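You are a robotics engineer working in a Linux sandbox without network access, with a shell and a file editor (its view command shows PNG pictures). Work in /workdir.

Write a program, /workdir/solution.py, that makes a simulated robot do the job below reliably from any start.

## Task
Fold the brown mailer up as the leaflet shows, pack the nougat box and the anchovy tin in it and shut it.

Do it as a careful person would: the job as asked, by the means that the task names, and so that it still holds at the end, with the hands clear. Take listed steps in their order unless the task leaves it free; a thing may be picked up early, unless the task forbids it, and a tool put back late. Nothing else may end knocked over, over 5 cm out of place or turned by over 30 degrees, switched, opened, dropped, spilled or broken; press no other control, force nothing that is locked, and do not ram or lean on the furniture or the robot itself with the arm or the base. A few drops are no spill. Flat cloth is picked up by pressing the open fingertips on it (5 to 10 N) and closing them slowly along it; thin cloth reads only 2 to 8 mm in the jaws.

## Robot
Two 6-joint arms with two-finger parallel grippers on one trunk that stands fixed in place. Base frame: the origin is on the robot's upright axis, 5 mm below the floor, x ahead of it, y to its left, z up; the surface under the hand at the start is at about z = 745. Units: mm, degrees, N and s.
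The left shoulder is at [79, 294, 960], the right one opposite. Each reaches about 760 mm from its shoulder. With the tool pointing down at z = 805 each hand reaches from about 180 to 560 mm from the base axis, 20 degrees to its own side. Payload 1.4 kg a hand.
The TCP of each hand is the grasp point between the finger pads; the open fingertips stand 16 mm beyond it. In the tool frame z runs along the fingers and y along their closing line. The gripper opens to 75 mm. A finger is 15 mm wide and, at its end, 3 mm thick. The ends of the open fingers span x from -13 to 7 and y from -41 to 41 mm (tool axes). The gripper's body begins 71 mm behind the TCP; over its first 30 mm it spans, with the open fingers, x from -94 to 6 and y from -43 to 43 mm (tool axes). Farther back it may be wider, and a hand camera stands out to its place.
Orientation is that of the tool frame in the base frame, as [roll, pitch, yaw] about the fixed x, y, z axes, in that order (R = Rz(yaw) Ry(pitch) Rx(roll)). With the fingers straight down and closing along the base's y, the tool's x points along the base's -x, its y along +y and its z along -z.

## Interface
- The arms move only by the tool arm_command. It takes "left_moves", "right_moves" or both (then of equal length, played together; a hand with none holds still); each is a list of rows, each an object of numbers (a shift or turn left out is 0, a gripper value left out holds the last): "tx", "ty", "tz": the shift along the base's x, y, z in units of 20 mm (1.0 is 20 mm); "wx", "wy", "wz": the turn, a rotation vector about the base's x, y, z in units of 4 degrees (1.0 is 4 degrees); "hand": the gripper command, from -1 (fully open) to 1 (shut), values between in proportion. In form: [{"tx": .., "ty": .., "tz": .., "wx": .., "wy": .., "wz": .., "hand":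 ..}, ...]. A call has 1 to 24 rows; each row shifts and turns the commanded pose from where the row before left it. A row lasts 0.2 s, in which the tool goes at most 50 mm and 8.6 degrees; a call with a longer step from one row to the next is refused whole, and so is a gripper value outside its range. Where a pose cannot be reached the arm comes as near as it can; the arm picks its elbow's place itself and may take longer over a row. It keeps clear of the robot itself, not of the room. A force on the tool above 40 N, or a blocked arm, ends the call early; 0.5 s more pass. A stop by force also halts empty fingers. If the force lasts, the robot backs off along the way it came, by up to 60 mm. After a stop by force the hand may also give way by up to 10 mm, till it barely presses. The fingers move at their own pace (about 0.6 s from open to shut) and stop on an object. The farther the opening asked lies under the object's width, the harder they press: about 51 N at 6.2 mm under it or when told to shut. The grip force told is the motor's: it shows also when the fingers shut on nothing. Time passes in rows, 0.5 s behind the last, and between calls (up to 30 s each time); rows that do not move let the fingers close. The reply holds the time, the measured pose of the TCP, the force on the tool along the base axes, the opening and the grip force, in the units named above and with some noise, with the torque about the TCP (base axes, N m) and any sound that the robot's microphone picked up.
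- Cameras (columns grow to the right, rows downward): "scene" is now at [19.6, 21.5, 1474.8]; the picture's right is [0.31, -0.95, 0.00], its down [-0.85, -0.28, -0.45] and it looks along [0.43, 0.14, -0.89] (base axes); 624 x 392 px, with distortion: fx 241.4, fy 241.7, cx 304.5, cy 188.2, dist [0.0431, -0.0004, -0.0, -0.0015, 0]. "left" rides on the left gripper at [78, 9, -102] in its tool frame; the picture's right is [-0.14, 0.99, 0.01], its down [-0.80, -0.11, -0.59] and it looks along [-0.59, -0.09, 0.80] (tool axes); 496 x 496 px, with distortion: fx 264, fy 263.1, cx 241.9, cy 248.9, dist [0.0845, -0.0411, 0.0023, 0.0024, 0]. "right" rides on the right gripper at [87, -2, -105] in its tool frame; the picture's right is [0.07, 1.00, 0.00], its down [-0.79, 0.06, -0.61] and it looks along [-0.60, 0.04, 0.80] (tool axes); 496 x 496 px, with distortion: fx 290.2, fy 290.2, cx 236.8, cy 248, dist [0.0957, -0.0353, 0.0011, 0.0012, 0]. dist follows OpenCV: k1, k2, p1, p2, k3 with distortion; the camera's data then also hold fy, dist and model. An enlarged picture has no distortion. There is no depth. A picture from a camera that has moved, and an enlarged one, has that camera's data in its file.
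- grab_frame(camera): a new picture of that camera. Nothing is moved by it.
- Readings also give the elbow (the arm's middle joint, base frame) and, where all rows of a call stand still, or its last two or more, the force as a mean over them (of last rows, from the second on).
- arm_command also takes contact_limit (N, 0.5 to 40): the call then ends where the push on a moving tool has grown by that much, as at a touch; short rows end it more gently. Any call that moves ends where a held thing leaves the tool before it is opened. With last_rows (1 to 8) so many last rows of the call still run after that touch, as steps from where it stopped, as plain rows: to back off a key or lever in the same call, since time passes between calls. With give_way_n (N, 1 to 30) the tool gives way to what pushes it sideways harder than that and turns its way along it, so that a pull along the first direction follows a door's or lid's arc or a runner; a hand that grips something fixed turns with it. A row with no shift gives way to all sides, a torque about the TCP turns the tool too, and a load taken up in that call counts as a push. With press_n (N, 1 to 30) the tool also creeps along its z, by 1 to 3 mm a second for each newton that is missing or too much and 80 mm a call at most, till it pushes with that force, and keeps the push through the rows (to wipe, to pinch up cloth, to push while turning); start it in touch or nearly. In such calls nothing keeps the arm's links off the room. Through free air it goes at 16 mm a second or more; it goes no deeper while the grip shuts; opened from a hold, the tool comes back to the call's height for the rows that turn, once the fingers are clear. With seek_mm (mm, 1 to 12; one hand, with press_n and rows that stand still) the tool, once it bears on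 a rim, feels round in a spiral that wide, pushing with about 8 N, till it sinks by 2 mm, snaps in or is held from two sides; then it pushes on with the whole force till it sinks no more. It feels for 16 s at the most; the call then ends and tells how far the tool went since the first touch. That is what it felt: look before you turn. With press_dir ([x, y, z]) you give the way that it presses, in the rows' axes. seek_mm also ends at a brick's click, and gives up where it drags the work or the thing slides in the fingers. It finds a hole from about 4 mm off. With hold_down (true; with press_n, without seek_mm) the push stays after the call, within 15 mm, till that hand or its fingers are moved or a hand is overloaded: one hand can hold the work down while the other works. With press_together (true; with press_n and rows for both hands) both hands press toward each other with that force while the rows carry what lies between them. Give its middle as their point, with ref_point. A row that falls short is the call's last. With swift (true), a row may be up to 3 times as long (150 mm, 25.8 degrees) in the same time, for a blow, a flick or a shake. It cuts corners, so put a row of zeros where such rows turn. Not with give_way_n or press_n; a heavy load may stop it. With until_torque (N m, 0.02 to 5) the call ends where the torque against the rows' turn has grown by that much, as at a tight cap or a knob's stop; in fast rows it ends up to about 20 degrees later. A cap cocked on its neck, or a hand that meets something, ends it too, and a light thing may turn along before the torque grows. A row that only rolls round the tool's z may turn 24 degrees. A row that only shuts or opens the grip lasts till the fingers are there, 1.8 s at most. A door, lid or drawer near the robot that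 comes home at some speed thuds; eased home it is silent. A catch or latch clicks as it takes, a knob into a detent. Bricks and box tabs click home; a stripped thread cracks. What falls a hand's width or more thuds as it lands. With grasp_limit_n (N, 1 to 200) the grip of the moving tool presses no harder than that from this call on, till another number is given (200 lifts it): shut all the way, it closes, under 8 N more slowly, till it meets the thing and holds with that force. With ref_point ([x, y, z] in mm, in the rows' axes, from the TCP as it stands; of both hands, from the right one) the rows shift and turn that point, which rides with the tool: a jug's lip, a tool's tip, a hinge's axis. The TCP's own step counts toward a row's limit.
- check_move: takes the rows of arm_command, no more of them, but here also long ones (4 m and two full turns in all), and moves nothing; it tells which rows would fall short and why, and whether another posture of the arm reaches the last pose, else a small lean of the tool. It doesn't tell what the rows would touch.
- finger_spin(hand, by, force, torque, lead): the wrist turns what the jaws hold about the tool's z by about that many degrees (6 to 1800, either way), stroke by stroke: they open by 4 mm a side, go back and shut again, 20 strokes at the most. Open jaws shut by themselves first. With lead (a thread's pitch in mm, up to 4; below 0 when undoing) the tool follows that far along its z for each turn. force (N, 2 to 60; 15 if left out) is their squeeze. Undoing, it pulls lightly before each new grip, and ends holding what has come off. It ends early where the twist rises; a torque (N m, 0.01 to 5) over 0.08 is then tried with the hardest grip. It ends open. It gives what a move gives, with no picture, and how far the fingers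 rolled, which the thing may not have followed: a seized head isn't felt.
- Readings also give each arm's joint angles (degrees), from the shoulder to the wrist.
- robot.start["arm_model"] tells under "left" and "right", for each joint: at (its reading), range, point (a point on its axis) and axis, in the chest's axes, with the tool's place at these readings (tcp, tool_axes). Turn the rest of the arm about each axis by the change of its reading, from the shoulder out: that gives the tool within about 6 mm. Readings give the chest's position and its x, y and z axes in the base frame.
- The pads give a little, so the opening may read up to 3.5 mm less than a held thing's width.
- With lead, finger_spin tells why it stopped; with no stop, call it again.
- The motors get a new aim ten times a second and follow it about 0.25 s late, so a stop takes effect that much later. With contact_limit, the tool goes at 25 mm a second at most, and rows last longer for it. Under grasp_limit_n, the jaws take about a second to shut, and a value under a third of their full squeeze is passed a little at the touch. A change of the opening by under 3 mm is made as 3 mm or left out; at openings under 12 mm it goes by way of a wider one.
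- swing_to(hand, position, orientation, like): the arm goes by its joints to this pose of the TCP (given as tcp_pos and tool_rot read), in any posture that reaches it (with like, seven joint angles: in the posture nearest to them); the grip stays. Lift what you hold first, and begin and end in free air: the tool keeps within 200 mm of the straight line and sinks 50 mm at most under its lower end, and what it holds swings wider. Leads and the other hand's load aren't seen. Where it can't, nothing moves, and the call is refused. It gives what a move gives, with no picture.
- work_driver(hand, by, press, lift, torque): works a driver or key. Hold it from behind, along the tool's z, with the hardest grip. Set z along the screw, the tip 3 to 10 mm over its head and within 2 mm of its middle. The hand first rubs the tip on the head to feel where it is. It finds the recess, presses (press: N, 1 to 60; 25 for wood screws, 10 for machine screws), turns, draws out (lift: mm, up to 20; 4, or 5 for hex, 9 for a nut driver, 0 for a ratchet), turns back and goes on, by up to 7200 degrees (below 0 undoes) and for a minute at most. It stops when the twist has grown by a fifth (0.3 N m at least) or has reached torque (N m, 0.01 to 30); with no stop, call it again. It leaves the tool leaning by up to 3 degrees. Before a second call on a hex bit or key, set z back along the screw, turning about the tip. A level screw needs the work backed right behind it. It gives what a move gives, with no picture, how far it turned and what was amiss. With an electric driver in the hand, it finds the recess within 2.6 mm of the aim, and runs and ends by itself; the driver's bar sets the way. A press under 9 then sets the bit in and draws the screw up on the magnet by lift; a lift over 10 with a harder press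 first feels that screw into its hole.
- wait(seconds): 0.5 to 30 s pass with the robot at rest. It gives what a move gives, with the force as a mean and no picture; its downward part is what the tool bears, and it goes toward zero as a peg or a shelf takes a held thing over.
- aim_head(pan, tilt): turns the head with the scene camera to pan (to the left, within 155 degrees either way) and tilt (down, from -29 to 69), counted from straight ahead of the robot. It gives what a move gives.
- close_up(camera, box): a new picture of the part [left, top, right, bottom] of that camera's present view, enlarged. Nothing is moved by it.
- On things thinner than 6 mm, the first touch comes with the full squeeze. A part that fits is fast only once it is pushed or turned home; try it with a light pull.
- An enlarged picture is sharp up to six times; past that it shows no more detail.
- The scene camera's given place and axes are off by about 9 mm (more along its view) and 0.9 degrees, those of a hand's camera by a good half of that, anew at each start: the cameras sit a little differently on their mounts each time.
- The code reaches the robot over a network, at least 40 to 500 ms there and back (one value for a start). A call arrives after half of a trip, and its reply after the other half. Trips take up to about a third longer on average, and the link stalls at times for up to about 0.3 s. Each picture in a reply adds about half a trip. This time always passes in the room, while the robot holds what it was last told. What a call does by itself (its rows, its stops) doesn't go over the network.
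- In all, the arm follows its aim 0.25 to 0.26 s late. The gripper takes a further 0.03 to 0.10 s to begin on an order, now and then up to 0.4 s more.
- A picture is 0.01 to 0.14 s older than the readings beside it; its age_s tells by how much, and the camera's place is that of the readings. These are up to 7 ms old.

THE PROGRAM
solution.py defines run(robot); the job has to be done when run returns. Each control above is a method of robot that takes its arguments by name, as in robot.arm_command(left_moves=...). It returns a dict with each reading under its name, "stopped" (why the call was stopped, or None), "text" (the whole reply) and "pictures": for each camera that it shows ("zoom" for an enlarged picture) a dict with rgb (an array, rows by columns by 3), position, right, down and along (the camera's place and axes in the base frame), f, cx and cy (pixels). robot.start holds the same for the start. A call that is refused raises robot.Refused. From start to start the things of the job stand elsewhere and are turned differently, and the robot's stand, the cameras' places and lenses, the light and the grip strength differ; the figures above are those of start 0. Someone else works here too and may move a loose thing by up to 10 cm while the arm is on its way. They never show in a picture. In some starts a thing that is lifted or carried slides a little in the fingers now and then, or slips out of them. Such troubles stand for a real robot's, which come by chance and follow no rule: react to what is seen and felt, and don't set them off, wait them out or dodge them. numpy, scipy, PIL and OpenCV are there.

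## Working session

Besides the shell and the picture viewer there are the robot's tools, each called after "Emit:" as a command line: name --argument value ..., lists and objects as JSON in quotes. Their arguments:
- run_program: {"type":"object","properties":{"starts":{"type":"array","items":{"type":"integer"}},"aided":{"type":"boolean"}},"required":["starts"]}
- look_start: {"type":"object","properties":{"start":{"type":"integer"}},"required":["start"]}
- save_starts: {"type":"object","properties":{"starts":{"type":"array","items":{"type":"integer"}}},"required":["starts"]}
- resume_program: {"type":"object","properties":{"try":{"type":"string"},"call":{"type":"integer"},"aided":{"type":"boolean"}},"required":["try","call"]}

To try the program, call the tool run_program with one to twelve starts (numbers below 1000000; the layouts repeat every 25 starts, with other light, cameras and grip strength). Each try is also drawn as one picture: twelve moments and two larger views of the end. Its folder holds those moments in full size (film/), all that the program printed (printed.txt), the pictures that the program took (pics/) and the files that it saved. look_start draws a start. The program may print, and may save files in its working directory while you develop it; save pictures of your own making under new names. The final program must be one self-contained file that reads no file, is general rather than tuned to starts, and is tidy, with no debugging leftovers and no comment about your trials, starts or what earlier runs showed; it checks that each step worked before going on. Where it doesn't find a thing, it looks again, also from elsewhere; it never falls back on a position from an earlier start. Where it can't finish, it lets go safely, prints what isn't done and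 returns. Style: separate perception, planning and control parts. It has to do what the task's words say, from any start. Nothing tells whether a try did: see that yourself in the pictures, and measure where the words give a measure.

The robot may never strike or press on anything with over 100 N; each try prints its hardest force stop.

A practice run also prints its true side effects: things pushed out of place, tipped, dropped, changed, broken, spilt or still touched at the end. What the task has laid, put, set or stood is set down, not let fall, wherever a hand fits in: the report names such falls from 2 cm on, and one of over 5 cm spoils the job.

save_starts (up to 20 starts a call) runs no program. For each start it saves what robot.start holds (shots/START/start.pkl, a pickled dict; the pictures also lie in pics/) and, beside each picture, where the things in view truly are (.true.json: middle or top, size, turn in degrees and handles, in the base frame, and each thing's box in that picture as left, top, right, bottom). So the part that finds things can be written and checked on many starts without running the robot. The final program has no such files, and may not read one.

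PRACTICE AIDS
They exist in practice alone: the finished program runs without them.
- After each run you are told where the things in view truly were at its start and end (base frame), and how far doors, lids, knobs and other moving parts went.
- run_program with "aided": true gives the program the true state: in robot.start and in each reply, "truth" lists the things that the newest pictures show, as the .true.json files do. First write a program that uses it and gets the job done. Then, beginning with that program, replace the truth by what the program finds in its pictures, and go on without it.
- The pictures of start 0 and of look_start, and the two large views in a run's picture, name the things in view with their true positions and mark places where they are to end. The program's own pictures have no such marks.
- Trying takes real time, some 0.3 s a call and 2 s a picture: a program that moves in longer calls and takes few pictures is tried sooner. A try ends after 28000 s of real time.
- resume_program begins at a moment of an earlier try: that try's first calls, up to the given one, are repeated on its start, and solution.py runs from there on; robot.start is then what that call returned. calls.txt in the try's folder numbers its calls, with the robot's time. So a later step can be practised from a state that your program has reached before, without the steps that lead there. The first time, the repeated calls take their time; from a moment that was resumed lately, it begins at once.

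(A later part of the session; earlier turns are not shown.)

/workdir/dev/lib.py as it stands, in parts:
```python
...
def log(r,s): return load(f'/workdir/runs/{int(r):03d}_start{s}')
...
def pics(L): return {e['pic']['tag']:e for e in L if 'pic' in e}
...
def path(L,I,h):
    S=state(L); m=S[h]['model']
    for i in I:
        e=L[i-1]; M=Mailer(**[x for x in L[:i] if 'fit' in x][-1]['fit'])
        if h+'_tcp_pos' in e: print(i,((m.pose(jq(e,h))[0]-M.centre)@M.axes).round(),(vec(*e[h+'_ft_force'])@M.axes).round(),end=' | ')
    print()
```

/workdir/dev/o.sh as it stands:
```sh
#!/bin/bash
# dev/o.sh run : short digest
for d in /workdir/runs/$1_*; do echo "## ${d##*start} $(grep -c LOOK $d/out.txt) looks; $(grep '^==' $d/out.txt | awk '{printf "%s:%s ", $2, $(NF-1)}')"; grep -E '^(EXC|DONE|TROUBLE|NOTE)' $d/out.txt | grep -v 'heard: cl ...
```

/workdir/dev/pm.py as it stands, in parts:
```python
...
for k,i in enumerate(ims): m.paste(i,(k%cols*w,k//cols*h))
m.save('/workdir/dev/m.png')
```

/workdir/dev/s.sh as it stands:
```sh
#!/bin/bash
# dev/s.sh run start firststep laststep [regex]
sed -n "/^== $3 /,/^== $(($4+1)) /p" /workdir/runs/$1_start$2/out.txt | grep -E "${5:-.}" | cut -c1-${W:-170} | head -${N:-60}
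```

Emit:
run_program --starts '[4204,4713,4919,5022]' --aided true

```text
start 4204: the program ran to its end; ended at 1339 s after 776 calls; force stops 0; side effects: none; picture: runs/083_start4204/film.png
truly, at the start (base frame, mm): brown mailer middle [405.0, 171.0, 734.0], turned -174.0 degrees; nougat box middle [393.0, 462.0, 741.0], turned 31.0 degrees; brown mailer inside top [406.0, 167.0, 736.0], turned -174.0 degrees; anchovy tin middle [382.0, -194.0, 743.0], turned 121.0 degrees; brown mailer right lid wing middle [320.0, -7.0, 734.0], turned to 0.0 degrees (shut 90.0, open 0.0); brown mailer right back ear middle [301.0, 76.0, 734.0], turned to 0.0 degrees (shut 90.0, open 0.0); brown mailer lid middle [423.0, 4.0, 734.0], turned to -0.0 degrees (shut 90.0, open 0.0); brown mailer right wall top middle [248.0, 154.0, 734.0], turned to -0.0 degrees (shut 90.0, open 0.0); brown mailer tuck flap middle [432.0, -75.0, 734.0], turned to -0.0 degrees (shut 90.0, open 0.0); brown mailer right inner wall middle [215.0, 150.0, 734.0], turned to -0.0 degrees (shut 90.0, open 0.0); brown mailer right outer wall middle [282.0, 157.0, 734.0], turned to -0.0 degrees (shut 90.0, open 0.0); brown mailer back wall middle [415.0, 86.0, 734.0], turned to -0.0 degrees (shut 90.0, open 0.0); brown mailer right front ear middle [283.0, 241.0, 734.0], turned to -0.0 degrees (shut 90.0, open 0.0); brown mailer front wall middle [396.0, 254.0, 734.0], turned to 0.0 degrees (shut 90.0, open 0.0); brown mailer left front ear middle [510.0, 265.0, 734.0], turned to -0.0 degrees (shut 90.0, open 0.0); brown mailer left lid wing middle [527.0, 15.0, 734.0], turned to 0.0 degrees (shut 90.0, open 0.0)
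truly, at the end (base frame, mm): brown mailer middle [412.0, 12.0, 734.0], turned 1.0 degrees; brown mailer left wall top middle [322.0, 11.0, 795.0], turned to 92.7 degrees (shut 90.0, open 0.0); brown mailer front wall middle [413.0, -42.0, 764.0], turned to 89.3 degrees (shut 90.0, open 0.0); brown mailer tuck flap middle [413.0, -39.0, 764.0], turned to 88.1 degrees (shut 90.0, open 0.0); brown mailer left lid wing middle [330.0, 12.0, 771.0], turned to 89.6 degrees (shut 90.0, open 0.0); brown mailer left outer wall middle [319.0, 11.0, 765.0], turned to 89.6 degrees (shut 90.0, open 0.0); brown mailer left inner wall middle [326.0, 11.0, 765.0], turned to 86.6 degrees (shut 90.0, open 0.0); brown mailer lid middle [412.0, 12.0, 793.0], turned to 91.5 degrees (shut 90.0, open 0.0); brown mailer left back ear middle [322.0, 40.0, 763.0], turned to 89.5 degrees (shut 90.0, open 0.0); brown mailer right front ear middle [503.0, -17.0, 764.0], turned to 89.5 degrees (shut 90.0, open 0.0); brown mailer right wall top middle [502.0, 13.0, 795.0], turned to 92.4 degrees (shut 90.0, open 0.0); mailer leaflet middle [637.0, -276.0, 865.0], turned -100.0 degrees; brown mailer back wall middle [411.0, 65.0, 765.0], turned to 91.1 degrees (shut 90.0, open 0.0); brown mailer right lid wing middle [493.0, 14.0, 771.0], turned to 93.1 degrees (shut 90.0, open 0.0); brown mailer right inner wall middle [499.0, 13.0, 765.0], turned to 86.9 degrees (shut 90.0, open 0.0); brown mailer right outer wall middle [506.0, 13.0, 765.0], turned to 89.6 degrees (shut 90.0, open 0.0)
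truly, parts that move: brown mailer right lid wing turns from 90 (shut) to 0 (open) degrees: 0 at the start, 0 to 160.2 on the way, 93.1 at the end; brown mailer right back ear turns from 90 (shut) to 0 (open) degrees: 0 at the start, -74.6 to 145.5 on the way, 89.5 at the end; brown mailer lid turns from 90 (shut) to 0 (open) degrees: -0 at the start, -100.7 to 91.5 on the way, 91.5 at the end; brown mailer right wall top turns from 90 (shut) to 0 (open) degrees: -0 at the start, -0 to 99.5 on the way, 92.4 at the end; brown mailer tuck flap turns from 90 (shut) to 0 (open) degrees: -0 at the start, -12.2 to 119.1 on the way, 88.1 at the end; brown mailer right inner wall turns from 90 (shut) to 0 (open) degrees: -0 at the start, -0 to 110.5 on the way, 86.9 at the end; brown mailer right outer wall turns from 90 (shut) to 0 (open) degrees: -0 at the start, -0 to 90.4 on the way, 89.6 at the end; brown mailer back wall turns from 90 (shut) to 0 (open) degrees: -0 at the start, -0 to 159.9 on the way, 91.1 at the end

start 4713: the program ran to its end; ended at 1521 s after 770 calls; force stops 0; side effects: none; picture: runs/083_start4713/film.png
truly, at the start (base frame, mm): brown mailer middle [470.0, 102.0, 736.0], turned 143.0 degrees; nougat box middle [298.0, -346.0, 743.0], turned 99.0 degrees; brown mailer inside top [468.0, 99.0, 737.0], turned 143.0 degrees; anchovy tin middle [515.0, 331.0, 744.0], turned 19.0 degrees; brown mailer tuck flap middle [322.0, -95.0, 736.0], turned to -0.0 degrees (shut 90.0, open 0.0); brown mailer lid middle [370.0, -32.0, 736.0], turned to -0.0 degrees (shut 90.0, open 0.0); brown mailer right lid wing middle [286.0, 30.0, 736.0], turned to 0.0 degrees (shut 90.0, open 0.0); brown mailer left lid wing middle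 [453.0, -95.0, 736.0], turned to 0.0 degrees (shut 90.0, open 0.0); brown mailer back wall middle [419.0, 34.0, 736.0], turned to -0.0 degrees (shut 90.0, open 0.0); brown mailer right back ear middle [329.0, 104.0, 736.0], turned to -0.0 degrees (shut 90.0, open 0.0); brown mailer left back ear middle [511.0, -32.0, 736.0], turned to 0.0 degrees (shut 90.0, open 0.0); brown mailer right outer wall middle [371.0, 177.0, 736.0], turned to -0.0 degrees (shut 90.0, open 0.0); brown mailer left outer wall middle [569.0, 28.0, 736.0], turned to -0.0 degrees (shut 90.0, open 0.0); brown mailer right wall top middle [344.0, 197.0, 736.0], turned to 0.0 degrees (shut 90.0, open 0.0); brown mailer left wall top middle [597.0, 8.0, 736.0], turned to 0.0 degrees (shut 90.0, open 0.0); brown mailer right inner wall middle [317.0, 217.0, 736.0], turned to 0.0 degrees (shut 90.0, open 0.0)
truly, at the end (base frame, mm): brown mailer left front ear middle [330.0, -26.0, 765.0], turned to 89.5 degrees (shut 90.0, open 0.0); brown mailer left wall top middle [331.0, 4.0, 797.0], turned to 92.8 degrees (shut 90.0, open 0.0); brown mailer front wall middle [420.0, -51.0, 766.0], turned to 89.4 degrees (shut 90.0, open 0.0); brown mailer tuck flap middle [420.0, -48.0, 765.0], turned to 88.1 degrees (shut 90.0, open 0.0); mailer leaflet middle [511.0, -433.0, 867.0], turned -119.0 degrees; brown mailer left lid wing middle [338.0, 5.0, 772.0], turned to 89.0 degrees (shut 90.0, open 0.0); brown mailer left outer wall middle [327.0, 4.0, 766.0], turned to 89.6 degrees (shut 90.0, open 0.0); brown mailer left inner wall middle [334.0, 4.0, 766.0], turned to 86.5 degrees (shut 90.0, open 0.0); brown mailer lid middle [421.0, 4.0, 794.0], turned to 91.5 degrees (shut 90.0, open 0.0); brown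 mailer right front ear middle [511.0, -28.0, 765.0], turned to 89.5 degrees (shut 90.0, open 0.0); brown mailer right wall top middle [511.0, 2.0, 797.0], turned to 92.2 degrees (shut 90.0, open 0.0); brown mailer back wall middle [421.0, 57.0, 766.0], turned to 91.0 degrees (shut 90.0, open 0.0); brown mailer right lid wing middle [502.0, 3.0, 772.0], turned to 91.6 degrees (shut 90.0, open 0.0); brown mailer right inner wall middle [507.0, 2.0, 766.0], turned to 87.1 degrees (shut 90.0, open 0.0); brown mailer right outer wall middle [514.0, 2.0, 766.0], turned to 89.6 degrees (shut 90.0, open 0.0)
truly, parts that move: brown mailer tuck flap turns from 90 (shut) to 0 (open) degrees: -0 at the start, -14.1 to 117.9 on the way, 88.1 at the end; brown mailer lid turns from 90 (shut) to 0 (open) degrees: -0 at the start, -99.9 to 91.5 on the way, 91.5 at the end; brown mailer right lid wing turns from 90 (shut) to 0 (open) degrees: 0 at the start, 0 to 156.7 on the way, 91.6 at the end; brown mailer left lid wing turns from 90 (shut) to 0 (open) degrees: 0 at the start, 0 to 151.9 on the way, 89 at the end; brown mailer back wall turns from 90 (shut) to 0 (open) degrees: -0 at the start, -0 to 158.3 on the way, 91 at the end; brown mailer right back ear turns from 90 (shut) to 0 (open) degrees: -0 at the start, -69.5 to 148.2 on the way, 89.5 at the end; brown mailer left back ear turns from 90 (shut) to 0 (open) degrees: 0 at the start, -69.5 to 149.3 on the way, 89.5 at the end; brown mailer right outer wall turns from 90 (shut) to 0 (open) degrees: -0 at the start, -0 to 90.4 on the way, 89.6 at the end

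start 4919: the program ran to its end; ended at 1648 s after 925 calls; force stops 0; side effects: none; picture: runs/083_start4919/film.png
truly, at the start (base frame, mm): brown mailer middle [410.0, -26.0, 736.0], turned -75.0 degrees; nougat box middle [436.0, 301.0, 743.0], turned -85.0 degrees; brown mailer inside top [413.0, -25.0, 737.0], turned -75.0 degrees; anchovy tin middle [386.0, -321.0, 744.0], turned -35.0 degrees; brown mailer left inner wall middle [359.0, 158.0, 736.0], turned to 0.0 degrees (shut 90.0, open 0.0); brown mailer left wall top middle [368.0, 126.0, 736.0], turned to 0.0 degrees (shut 90.0, open 0.0); brown mailer right front ear middle [360.0, -158.0, 736.0], turned to -0.0 degrees (shut 90.0, open 0.0); brown mailer left outer wall middle [377.0, 93.0, 736.0], turned to -0.0 degrees (shut 90.0, open 0.0); brown mailer right outer wall middle [442.0, -146.0, 736.0], turned to -0.0 degrees (shut 90.0, open 0.0); brown mailer right wall top middle [451.0, -178.0, 736.0], turned to -0.0 degrees (shut 90.0, open 0.0); brown mailer left back ear middle [459.0, 105.0, 736.0], turned to 0.0 degrees (shut 90.0, open 0.0); brown mailer left front ear middle [299.0, 61.0, 736.0], turned to -0.0 degrees (shut 90.0, open 0.0); brown mailer right inner wall middle [460.0, -210.0, 736.0], turned to 0.0 degrees (shut 90.0, open 0.0); brown mailer front wall middle [328.0, -49.0, 736.0], turned to 0.0 degrees (shut 90.0, open 0.0); brown mailer right back ear middle [520.0, -114.0, 736.0], turned to -0.0 degrees (shut 90.0, open 0.0); brown mailer left lid wing middle [544.0, 119.0, 736.0], turned to 0.0 degrees (shut 90.0, open 0.0)
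truly, at the end (base frame, mm): brown mailer middle [408.0, 41.0, 736.0], turned -88.0 degrees; nougat box middle [563.0, 431.0, 743.0], turned -59.0 degrees; brown mailer inside top [412.0, 41.0, 737.0], turned -88.0 degrees; anchovy tin middle [400.0, -426.0, 744.0], turned -29.0 degrees; brown mailer right wall top middle [413.0, -90.0, 787.0], turned to 39.1 degrees (shut 90.0, open 0.0); brown mailer right inner wall middle [412.0, -62.0, 799.0], turned to 72.0 degrees (shut 90.0, open 0.0); brown mailer left inner wall middle [403.0, 232.0, 736.0], turned to -0.0 degrees (shut 90.0, open 0.0); brown mailer right front ear middle [382.0, -51.0, 764.0], turned to 87.7 degrees (shut 90.0, open 0.0); brown mailer right outer wall middle [412.0, -71.0, 760.0], turned to 51.2 degrees (shut 90.0, open 0.0); brown mailer right lid wing middle [499.0, -60.0, 838.0], turned to 0.1 degrees (shut 90.0, open 0.0); brown mailer left wall top middle [404.0, 199.0, 736.0], turned to -0.0 degrees (shut 90.0, open 0.0); brown mailer right back ear middle [442.0, -49.0, 765.0], turned to 86.1 degrees (shut 90.0, open 0.0); brown mailer left front ear middle [376.0, 132.0, 764.0], turned to 85.0 degrees (shut 90.0, open 0.0); brown mailer left lid wing middle [493.0, 148.0, 837.0], turned to -0.8 degrees (shut 90.0, open 0.0); brown mailer left outer wall middle [405.0, 165.0, 736.0], turned to 0.4 degrees (shut 90.0, open 0.0); brown mailer left back ear middle [436.0, 134.0, 765.0], turned to 85.8 degrees (shut 90.0, open 0.0)
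truly, parts that move: brown mailer left inner wall turns from 90 (shut) to 0 (open) degrees: 0 at the start, 0 to 0 on the way, -0 at the end; brown mailer left wall top turns from 90 (shut) to 0 (open) degrees: 0 at the start, 0 to 0 on the way, -0 at the end; brown mailer right front ear turns from 90 (shut) to 0 (open) degrees: -0 at the start, -74.1 to 150.4 on the way, 87.7 at the end; brown mailer left outer wall turns from 90 (shut) to 0 (open) degrees: -0 at the start, -0 to 0.6 on the way, 0.4 at the end; brown mailer right outer wall turns from 90 (shut) to 0 (open) degrees: -0 at the start, -0.1 to 90.4 on the way, 51.2 at the end; brown mailer right wall top turns from 90 (shut) to 0 (open) degrees: -0 at the start, -0.1 to 70.1 on the way, 39.1 at the end; brown mailer left back ear turns from 90 (shut) to 0 (open) degrees: 0 at the start, -70.6 to 150.8 on the way, 85.8 at the end; brown mailer left front ear turns from 90 (shut) to 0 (open) degrees: -0 at the start, -74.1 to 145.2 on the way, 85 at the end

start 5022: the program ran to its end; ended at 1775 s after 980 calls; force stops 0; side effects: none; picture: runs/083_start5022/film.png
truly, at the start (base frame, mm): brown mailer middle [469.0, 74.0, 739.0], turned -76.0 degrees; nougat box middle [436.0, -301.0, 746.0], turned -117.0 degrees; brown mailer inside top [472.0, 75.0, 740.0], turned -76.0 degrees; anchovy tin middle [401.0, 414.0, 748.0], turned 98.0 degrees; brown mailer left front ear middle [361.0, 165.0, 739.0], turned to -0.0 degrees (shut 90.0, open 0.0); brown mailer left inner wall middle [424.0, 260.0, 739.0], turned to 0.0 degrees (shut 90.0, open 0.0); brown mailer left wall top middle [431.0, 228.0, 739.0], turned to 0.0 degrees (shut 90.0, open 0.0); brown mailer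 left outer wall middle [439.0, 195.0, 739.0], turned to -0.0 degrees (shut 90.0, open 0.0); brown mailer front wall middle [387.0, 54.0, 739.0], turned to 0.0 degrees (shut 90.0, open 0.0); brown mailer left back ear middle [523.0, 204.0, 739.0], turned to 0.0 degrees (shut 90.0, open 0.0); brown mailer back wall middle [551.0, 94.0, 739.0], turned to -0.0 degrees (shut 90.0, open 0.0); brown mailer left lid wing middle [607.0, 215.0, 739.0], turned to 0.0 degrees (shut 90.0, open 0.0); brown mailer right front ear middle [414.0, -56.0, 739.0], turned to -0.0 degrees (shut 90.0, open 0.0); brown mailer right outer wall middle [498.0, -46.0, 739.0], turned to -0.0 degrees (shut 90.0, open 0.0); brown mailer lid middle [631.0, 114.0, 739.0], turned to -0.0 degrees (shut 90.0, open 0.0); brown mailer right back ear middle [576.0, -17.0, 739.0], turned to -0.0 degrees (shut 90.0, open 0.0)
truly, at the end (base frame, mm): brown mailer middle [413.0, 26.0, 739.0], turned -86.0 degrees; nougat box middle [518.0, -380.0, 746.0], turned -120.0 degrees; brown mailer inside top [417.0, 26.0, 740.0], turned -86.0 degrees; anchovy tin middle [516.0, 469.0, 748.0], turned -90.0 degrees; brown mailer right inner wall middle [423.0, -120.0, 782.0], turned to 8.5 degrees (shut 90.0, open 0.0); brown mailer right wall top middle [423.0, -128.0, 749.0], turned to 89.2 degrees (shut 90.0, open 0.0); brown mailer right front ear middle [390.0, -66.0, 767.0], turned to 89.5 degrees (shut 90.0, open 0.0); brown mailer left inner wall middle [400.0, 216.0, 740.0], turned to -0.0 degrees (shut 90.0, open 0.0); brown mailer right outer wall middle [421.0, -98.0, 742.0], turned to 6.3 degrees (shut 90.0, open 0.0); brown mailer right lid wing middle [506.0, -73.0, 840.0], turned to 0.2 degrees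 (shut 90.0, open 0.0); brown mailer left wall top middle [402.0, 183.0, 740.0], turned to 0.0 degrees (shut 90.0, open 0.0); brown mailer right back ear middle [449.0, -64.0, 768.0], turned to 86.1 degrees (shut 90.0, open 0.0); brown mailer left front ear middle [378.0, 115.0, 767.0], turned to 86.4 degrees (shut 90.0, open 0.0); brown mailer left lid wing middle [492.0, 136.0, 841.0], turned to 0.5 degrees (shut 90.0, open 0.0); brown mailer left outer wall middle [404.0, 149.0, 739.0], turned to 0.5 degrees (shut 90.0, open 0.0); brown mailer front wall middle [360.0, 22.0, 769.0], turned to 92.5 degrees (shut 90.0, open 0.0)
truly, parts that move: brown mailer left front ear turns from 90 (shut) to 0 (open) degrees: -0 at the start, -77.6 to 145.9 on the way, 86.4 at the end; brown mailer left inner wall turns from 90 (shut) to 0 (open) degrees: 0 at the start, 0 to 0 on the way, -0 at the end; brown mailer left wall top turns from 90 (shut) to 0 (open) degrees: 0 at the start, 0 to 0 on the way, 0 at the end; brown mailer left outer wall turns from 90 (shut) to 0 (open) degrees: -0 at the start, -0.4 to 1.4 on the way, 0.5 at the end; brown mailer front wall turns from 90 (shut) to 0 (open) degrees: 0 at the start, 0 to 160.8 on the way, 92.5 at the end; brown mailer left back ear turns from 90 (shut) to 0 (open) degrees: 0 at the start, -75.9 to 147.2 on the way, 85.8 at the end; brown mailer back wall turns from 90 (shut) to 0 (open) degrees: -0 at the start, -0 to 160.3 on the way, 91.2 at the end; brown mailer left lid wing turns from 90 (shut) to 0 (open) degrees: 0 at the start, -0.4 to 0.6 on the way, 0.5 at the end
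```

```bash
cd /workdir; dev/o.sh 083; grep "^cal" runs/083_start4919/out.txt runs/083_start5022/out.txt; N=42 dev/s.sh 083 4919 6 6; N=42 dev/s.sh 083 5022 6 6
```

```text
## 4204 26 looks; 0:t0 1:t124 2:t224 3:t355 4:t466 5:t601 6:t797 7:t919 8:t1010 9:t1105 10:t1167 11:t1226 12:t1278 
NOTE 554 ['stopped in row 1 (right hand): the held thing left the tool'] ['operation', 'roll_side']
DONE
## 4713 26 looks; 0:t0 1:t146 2:t266 3:t425 4:t549 5:t702 6:t928 7:t1066 8:t1173 9:t1256 10:t1324 11:t1390 12:t1453 
DONE
## 4919 27 looks; 0:t0 1:t133 2:t242 3:t372 4:t487 5:t631 6:t840 
NOTE 358 ['the right forearm leant on something, up to 4 N'] ['raise_back_wall', 'push_back_wall']
EXC Trouble('it did not take') ['<lambda>:1740', 'roll_in:2004', 'achieve:1765']
## 5022 28 looks; 0:t0 1:t133 2:t251 3:t339 4:t506 5:t668 6:t877 
EXC Trouble('it did not take') ['<lambda>:1740', 'roll_in:2004', 'achieve:1765']
runs/083_start4919/out.txt:cal left [0.9 0.8 0.4 0.2 0.3 0.4 0.5 0.5 0.7 0.5 0.4 0.5] [-0.9 -0.5  0.   2.7  0.8 -1.4] [10.7  1.7 24.4]
runs/083_start4919/out.txt:cal right [0.7 0.5 0.4 0.2 0.4 0.7 0.6 0.4 0.8 0.6 0.4 0.5] [-1.1 -0.8  0.1  0.5  0.3  5.2] [-6.5  8.1 23.8]
runs/083_start5022/out.txt:cal left [0.4 0.5 0.4 0.4 0.7 0.5 0.7 0.8 0.9 0.2 0.6 0.3] [ 0.4 -0.6 -0.3  0.2 -2.  -1.6] [ 13.6   1.9 -11.9]
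runs/083_start5022/out.txt:cal right [0.7 0.6 0.4 0.2 0.6 0.4 0.6 0.8 0.8 0.6 0.5 0.4] [-0.5 -0.5  0.3 -1.7  0.9  0.7] [  6.   -1.  -11.4]
== 6 roll in the right side #496 t840 cpu25
. upright #501 t857 l e[-1 -2 0] F[0 0 -10] w2.3 | 415 33 -87 tilt1 bw=88 lbe=88 rbe=84
LOOK #504 t865 q0.99 408 26 -88 (-7 -7 +0 -1) bw=89 t=-14
. clamped #507 t875 l e[0 -1 0] F[0 0 0] w2.3 | 418 31 -86 lfe=88
. lifted #509 t880 r e[-8 -1 -2] F[0 0 0] w0.0 | 424 29 -81 tilt6 bw=82 lbe=84 lfe=82
. under #512 t885 r e[2 -6 -4] F[0 0 0] w0.0 | 429 40 -82 bw=90 lbe=86 lfe=86 riw=4 row=5 rwt=4
. raised #516 t895 r e[3 -2 1] F[0 0 0] w0.0 | 429 40 -82 rbe=87 riw=2 row=49 rwt=2
. outer #519 t898 r e[-3 0 -1] F[0 1 0] w0.0 | 429 40 -82 rbe=89 row=78
. over #532 t911 r e[-5 3 -2] F[-3 1 -6] w46.0 | 428 40 -82 rfe=90 riw=65 row=90 rwt=69
. down #538 t917 r e[1 -1 -2] F[0 -1 -3] w46.0 | 428 40 -82 riw=83
. shut #543 t923 r e[1 4 -1] F[0 -1 0] w15.6 | 428 40 -82 riw=107
. squeezed 52.0 #545 t928 r e[0 3 -1] F[0 -1 0] w8.7 | 427 39 -83 lfe=87 riw=111
. seat 8.8 #548 t933 r e[-3 -1 -4] F[0 0 -15] w9.1 | 427 39 -83
. free #551 t938 r e[8 -2 2] F[0 0 0] w30.0 | 427 39 -83 rfe=87 riw=69 row=71 rwt=42
. top [0.1, 0.1, 22.7] #556 t955 r e[-3 -6 -6] F[0 0 -21] w0.0 | 427 40 -83 lfe=85 rbe=87 rfe=93 riw=76 row=51 rwt=44
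LOOK #559 t962 q0.98 420 33 -84 (-7 -7 +0 -1) fw=86 bw=90 row=50 rwt=50(40) riw=56(66)
LOOK #565 t982 q0.98 404 26 -89 (-8 -6 +0 -1) bw=87 rwt=50(40) riw=56(66)
. clamped #568 t992 l e[-2 0 -2] F[0 0 0] w2.3 | 413 31 -87 bw=87 lbe=88 lfe=87 rbe=84 rfe=87 riw=66
. outer #572 t1003 r e[-2 0 -1] F[0 1 0] w0.0 | 414 31 -87 rbe=89 row=85 rwt=40
. over #585 t1017 r e[0 4 0] F[0 1 -1] w46.4 | 414 32 -87 riw=79 row=82 rwt=47
. down #591 t1023 r e[-3 -1 -3] F[0 0 -2] w46.4 | 414 32 -87 rfe=89 riw=93 row=86 rwt=52
. shut #596 t1028 r e[0 3 -1] F[0 1 0] w13.7 | 414 34 -87 riw=112 row=90 rwt=63
. squeezed 51.6 #598 t1033 r e[0 1 -1] F[0 1 0] w8.4 | 414 34 -87 rwt=69
. seat 8.8 #601 t1038 r e[-2 -1 -3] F[0 0 -15] w9.1 | 414 34 -87 riw=110
. free #604 t1044 r e[4 -2 2] F[0 0 0] w29.6 | 414 34 -87 rbe=87 rfe=87 riw=68 row=71 rwt=42
. top [1.5, 0.2, 21.5] #610 t1062 r e[-3 -3 -5] F[0 0 -22] w0.0 | 415 35 -87 lbe=86 lfe=85 rfe=91 riw=79 row=52
LOOK #613 t1068 q0.98 406 29 -88 (-8 -7 +0 -1) rwt=50(40) riw=58(67)
. clamped #616 t1079 l e[-1 0 -1] F[0 0 0] w2.3 | 418 35 -84 rbe=85 rfe=87 riw=67
. outer #620 t1089 r e[-1 0 0] F[0 1 0] w0.0 | 419 35 -84 bw=89 fw=88 rbe=89 rfe=89 row=85
. over #633 t1104 r e[0 4 1] F[0 1 -1] w46.0 | 419 35 -84 riw=78 row=83 rwt=46
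. down #639 t1110 r e[0 0 -1] F[0 0 -2] w46.0 | 419 35 -84 riw=93 row=86 rwt=50
. shut #644 t1115 r e[0 2 -1] F[0 1 0] w12.9 | 418 37 -84 lbe=88 lfe=87 riw=110 row=90 rwt=62
. squeezed 50.2 #646 t1120 r e[-1 0 -1] F[0 1 0] w8.4 | 418 37 -85 riw=115 rwt=65
. seat 8.7 #649 t1126 r e[-3 -2 -4] F[0 0 -15] w9.1 | 418 37 -85 riw=113 rwt=67
. free #652 t1130 r e[5 0 0] F[0 0 0] w30.0 | 418 37 -85 riw=70 row=75 rwt=41
. top [-1.7, -0.6, 23.4] #658 t1148 r e[-6 -3 -6] F[0 0 -22] w0.0 | 418 41 -85 lbe=86 lfe=85 rbe=87 rfe=90 riw=78 row=52
LOOK #661 t1155 q0.98 410 35 -86 (-8 -6 +0 -1) fw=88 bw=90 rwt=51(40) riw=59(69)
LOOK #667 t1175 q0.98 399 27 -89 (-8 -6 +0 -1) bw=88 rwt=50(40) riw=59(68)
. clamped #670 t1185 l e[0 0 -1] F[0 0 0] w2.3 | 410 32 -86 lbe=88 lfe=87 rbe=85 rfe=87 riw=68
. outer #674 t1195 r e[-2 -1 -1] F[0 1 0] w0.0 | 410 32 -86 rbe=89 row=83
. over #687 t1209 r e[0 4 0] F[0 0 -1] w46.4 | 411 33 -86 riw=80 rwt=46
. down #693 t1215 r e[-1 0 -2] F[0 0 -2] w46.4 | 411 33 -86 rfe=89 riw=94 row=86 rwt=50
== 6 roll in the right side #507 t877 cpu27
. upright #512 t895 l e[-3 -2 -1] F[0 0 -10] w2.2 | 426 19 -85 tilt1 bw=88 rbe=86
LOOK #515 t902 q0.96 428 19 -86 (+2 -0 -3 -1) bw=89 t=-13
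LOOK #522 t923 q0.96 414 22 -89 (+2 -1 -3 +0) fw=92 bw=88
. clamped #525 t933 l e[-1 -1 -1] F[0 0 0] w2.4 | 414 22 -88 fw=92 lbe=88 lfe=88
. lifted #527 t938 r e[-5 1 -3] F[0 0 0] w0.0 | 414 22 -87 bw=86
. under #530 t943 r e[1 -2 -3] F[0 0 0] w0.0 | 418 34 -88 lbe=93 lfe=93 riw=3 row=5 rwt=3
. raised #534 t953 r e[3 0 -2] F[0 0 0] w0.0 | 418 34 -88 row=46 rwt=2
. outer #537 t956 r e[-2 2 -1] F[0 1 0] w0.0 | 418 34 -88 riw=1 row=74
. over #550 t971 r e[5 1 17] F[-4 -1 -6] w45.2 | 418 34 -88 rbe=90 riw=20 row=90 rwt=72
. down #556 t977 r e[2 -4 40] F[-3 2 -9] w44.6 | 418 34 -88
. shut #561 t982 r e[6 15 46] F[-3 -1 -6] w15.4 | 418 34 -88 riw=18 rwt=74
. squeezed 35.2 #563 t987 r e[8 12 47] F[-3 -1 -6] w0.0 | 418 34 -88 riw=11 row=87 rwt=82
. regrip 1.5 #566 t992 r e[10 14 47] F[-3 -1 -6] w8.2 | 418 34 -88 row=85
. seat 1.0 #569 t1002 r e[-1 3 12] F[0 0 -15] w8.0 | 418 34 -88
. free #572 t1006 r e[3 3 -1] F[0 0 0] w29.8 | 418 34 -88 riw=8 row=51 rwt=48
. top [-0.1, 1.4, 22.7] #577 t1023 r e[-9 -5 -17] F[0 0 -23] w0.0 | 423 29 -89 lbe=86 lfe=86 rbe=86 riw=17 row=4 rwt=100
LOOK #580 t1029 q0.97 424 28 -89 (+1 -1 -3 -0) bw=86 row=16 rwt=41(58) riw=28(8)
LOOK #587 t1052 q0.96 413 20 -89 (+2 -1 -3 -0) rwt=42(58) riw=26(8)
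. clamped #590 t1062 l e[-1 0 0] F[0 0 0] w2.4 | 413 21 -88 lbe=88 lfe=88 row=17
. lifted #592 t1068 r e[-6 2 -4] F[0 0 0] w0.0 | 412 22 -88 tilt1 riw=8 rwt=58
. under #595 t1073 r e[-1 2 -2] F[0 0 0] w0.0 | 411 23 -88
. raised #599 t1083 r e[3 2 1] F[0 0 0] w0.0 | 411 23 -88 riw=10 row=31 rwt=71
. outer #602 t1086 r e[9 -3 11] F[0 1 0] w0.0 | 413 27 -87 rbe=93 row=44 rwt=106
. over #615 t1099 r e[-18 2 -12] F[0 3 -4] w46.0 | 411 27 -88 rbe=90 riw=14 row=9 rwt=132
. down #621 t1105 r e[3 0 8] F[1 0 -2] w46.0 | 411 27 -88 row=-0 rwt=143
. shut #626 t1108 r e[2 -1 9] F[-1 2 -4] w17.2 | 411 27 -88
. squeezed 49.4 #628 t1118 r e[3 0 11] F[-1 2 -4] w11.0 | 412 27 -88 tilt1 row=-4 rwt=145
. free #632 t1124 r e[5 5 1] F[0 0 0] w30.4 | 412 26 -88 rbe=86 riw=7 row=8 rwt=87
. top [0.0, 1.1, 22.0] #637 t1142 r e[-11 -5 -20] F[0 0 -23] w0.0 | 412 26 -88 lbe=86 row=1 rwt=89
LOOK #640 t1148 q0.95 415 25 -88 (+3 -1 -3 -0) fw=91(92) bw=88 row=1(8) rwt=70(87) riw=35(8)
. clamped #643 t1162 l e[-1 0 0] F[0 0 0] w2.4 | 413 26 -87 lbe=89 row=8
. lifted #645 t1167 r e[2 0 -2] F[0 0 0] w0.0 | 412 27 -87 rwt=87
. under #648 t1172 r e[0 3 -1] F[0 0 0] w0.0 | 411 28 -87
. raised #652 t1182 r e[5 2 -1] F[0 0 0] w0.0 | 411 28 -87 row=13 rwt=91
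. outer #655 t1185 r e[6 -5 3] F[0 1 0] w0.0 | 411 29 -87 rbe=90 riw=10 row=19 rwt=121
. over #668 t1199 r e[-1 0 -2] F[0 -1 0] w46.2 | 411 29 -87 bw=87 rbe=89 riw=12 row=15 rwt=124
. down #674 t1205 r e[-1 -3 7] F[0 2 -2] w46.4 | 411 29 -87 rbe=90 row=-0 rwt=144
. shut #679 t1210 r e[-1 -2 9] F[0 3 -4] w17.8 | 412 30 -87
. squeezed 49.9 #681 t1219 r e[-1 -1 12] F[0 3 -4] w11.6 | 412 29 -87 tilt1 rbe=88 rfe=88 row=-6 rwt=149
. free #685 t1226 r e[2 3 0] F[0 0 0] w29.8 | 412 29 -87 rbe=86 riw=8 row=6 rwt=89
. top [3.0, 0.6, 20.3] #690 t1244 r e[-13 -5 -21] F[0 0 -23] w0.0 | 413 27 -87 lbe=86 row=1
```

```bash
cd /workdir; cat dev/v.py dev/clicks.py; python3 - <<'E'
import sys; sys.path.insert(0,'dev')
from lib import *
ims=[]
for s,tags in ((4919,('532r','538r','543r','545r','548r','551r')),(5022,('537r','538r','550r','556r'))):
    P=pics(log(83,s))
    for t in tags:
        for k,e in P.items():
            if k.startswith(t):
                im=e['pic']['rgb'].copy(); cv2.putText(im,f'{s} {k}',(5,20),0,.6,(255,255,0),2); ims.append(im)
print(len(ims))
while len(ims)%3: ims.append(ims[0]*0)
cv2.imwrite('dev/m.png',np.vstack([np.hstack(ims[i:i+3]) for i in range(0,len(ims),3)])[:,:,::-1])
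E
```

```text
# python3 dev/v.py run starts regex cols scale
exec(open('/workdir/dev/lib.py').read()); import re
ims=[];lab=[]
for s in sys.argv[2].split(','):
    for e in log(sys.argv[1],s):
        if 'pic' in e and re.search(sys.argv[3],f"{e['step']}:"+e['pic']['tag']):
            im=e['pic']['rgb']
            if 'fit' in e and len(sys.argv)>6: M=Mailer(**e['fit']); im=draw(CardPicture(View.of(e['pic']).remounted(e['mount']),M),M)
            ims.append(im if e['pic']['cam']=='scene' else im[::-1,::-1][108:]); lab.append(s+' '+e['pic']['tag'])
mont(ims,int(sys.argv[4]),labels=lab,scale=float(sys.argv[5]))
import glob,re,sys
for f in sorted(sum((glob.glob(f'runs/{r}_*/out.txt') for r in sys.argv[1:]),[])):
    s=''
    for l in open(f):
        if re.match(r'== [6789] ',l): s+=f' |{l[3]} '
        if 'heard' in l: s+='*'*l.count('click')
        m=re.match(r'\. (shut|squeezed|seat|free|down|regrip|top) ',l)
        if m:
            s+={'shut':'c','squeezed':'S','seat':'w','free':'f','down':'d','regrip':'R','top':'P'}[m[1]]
            t=re.search(r' [lr]wt=(\d+)',l)
            if t and m[1] not in('shut','down'): s+=f'({t[1]})'
    print(f[5:-8],s)
9
```

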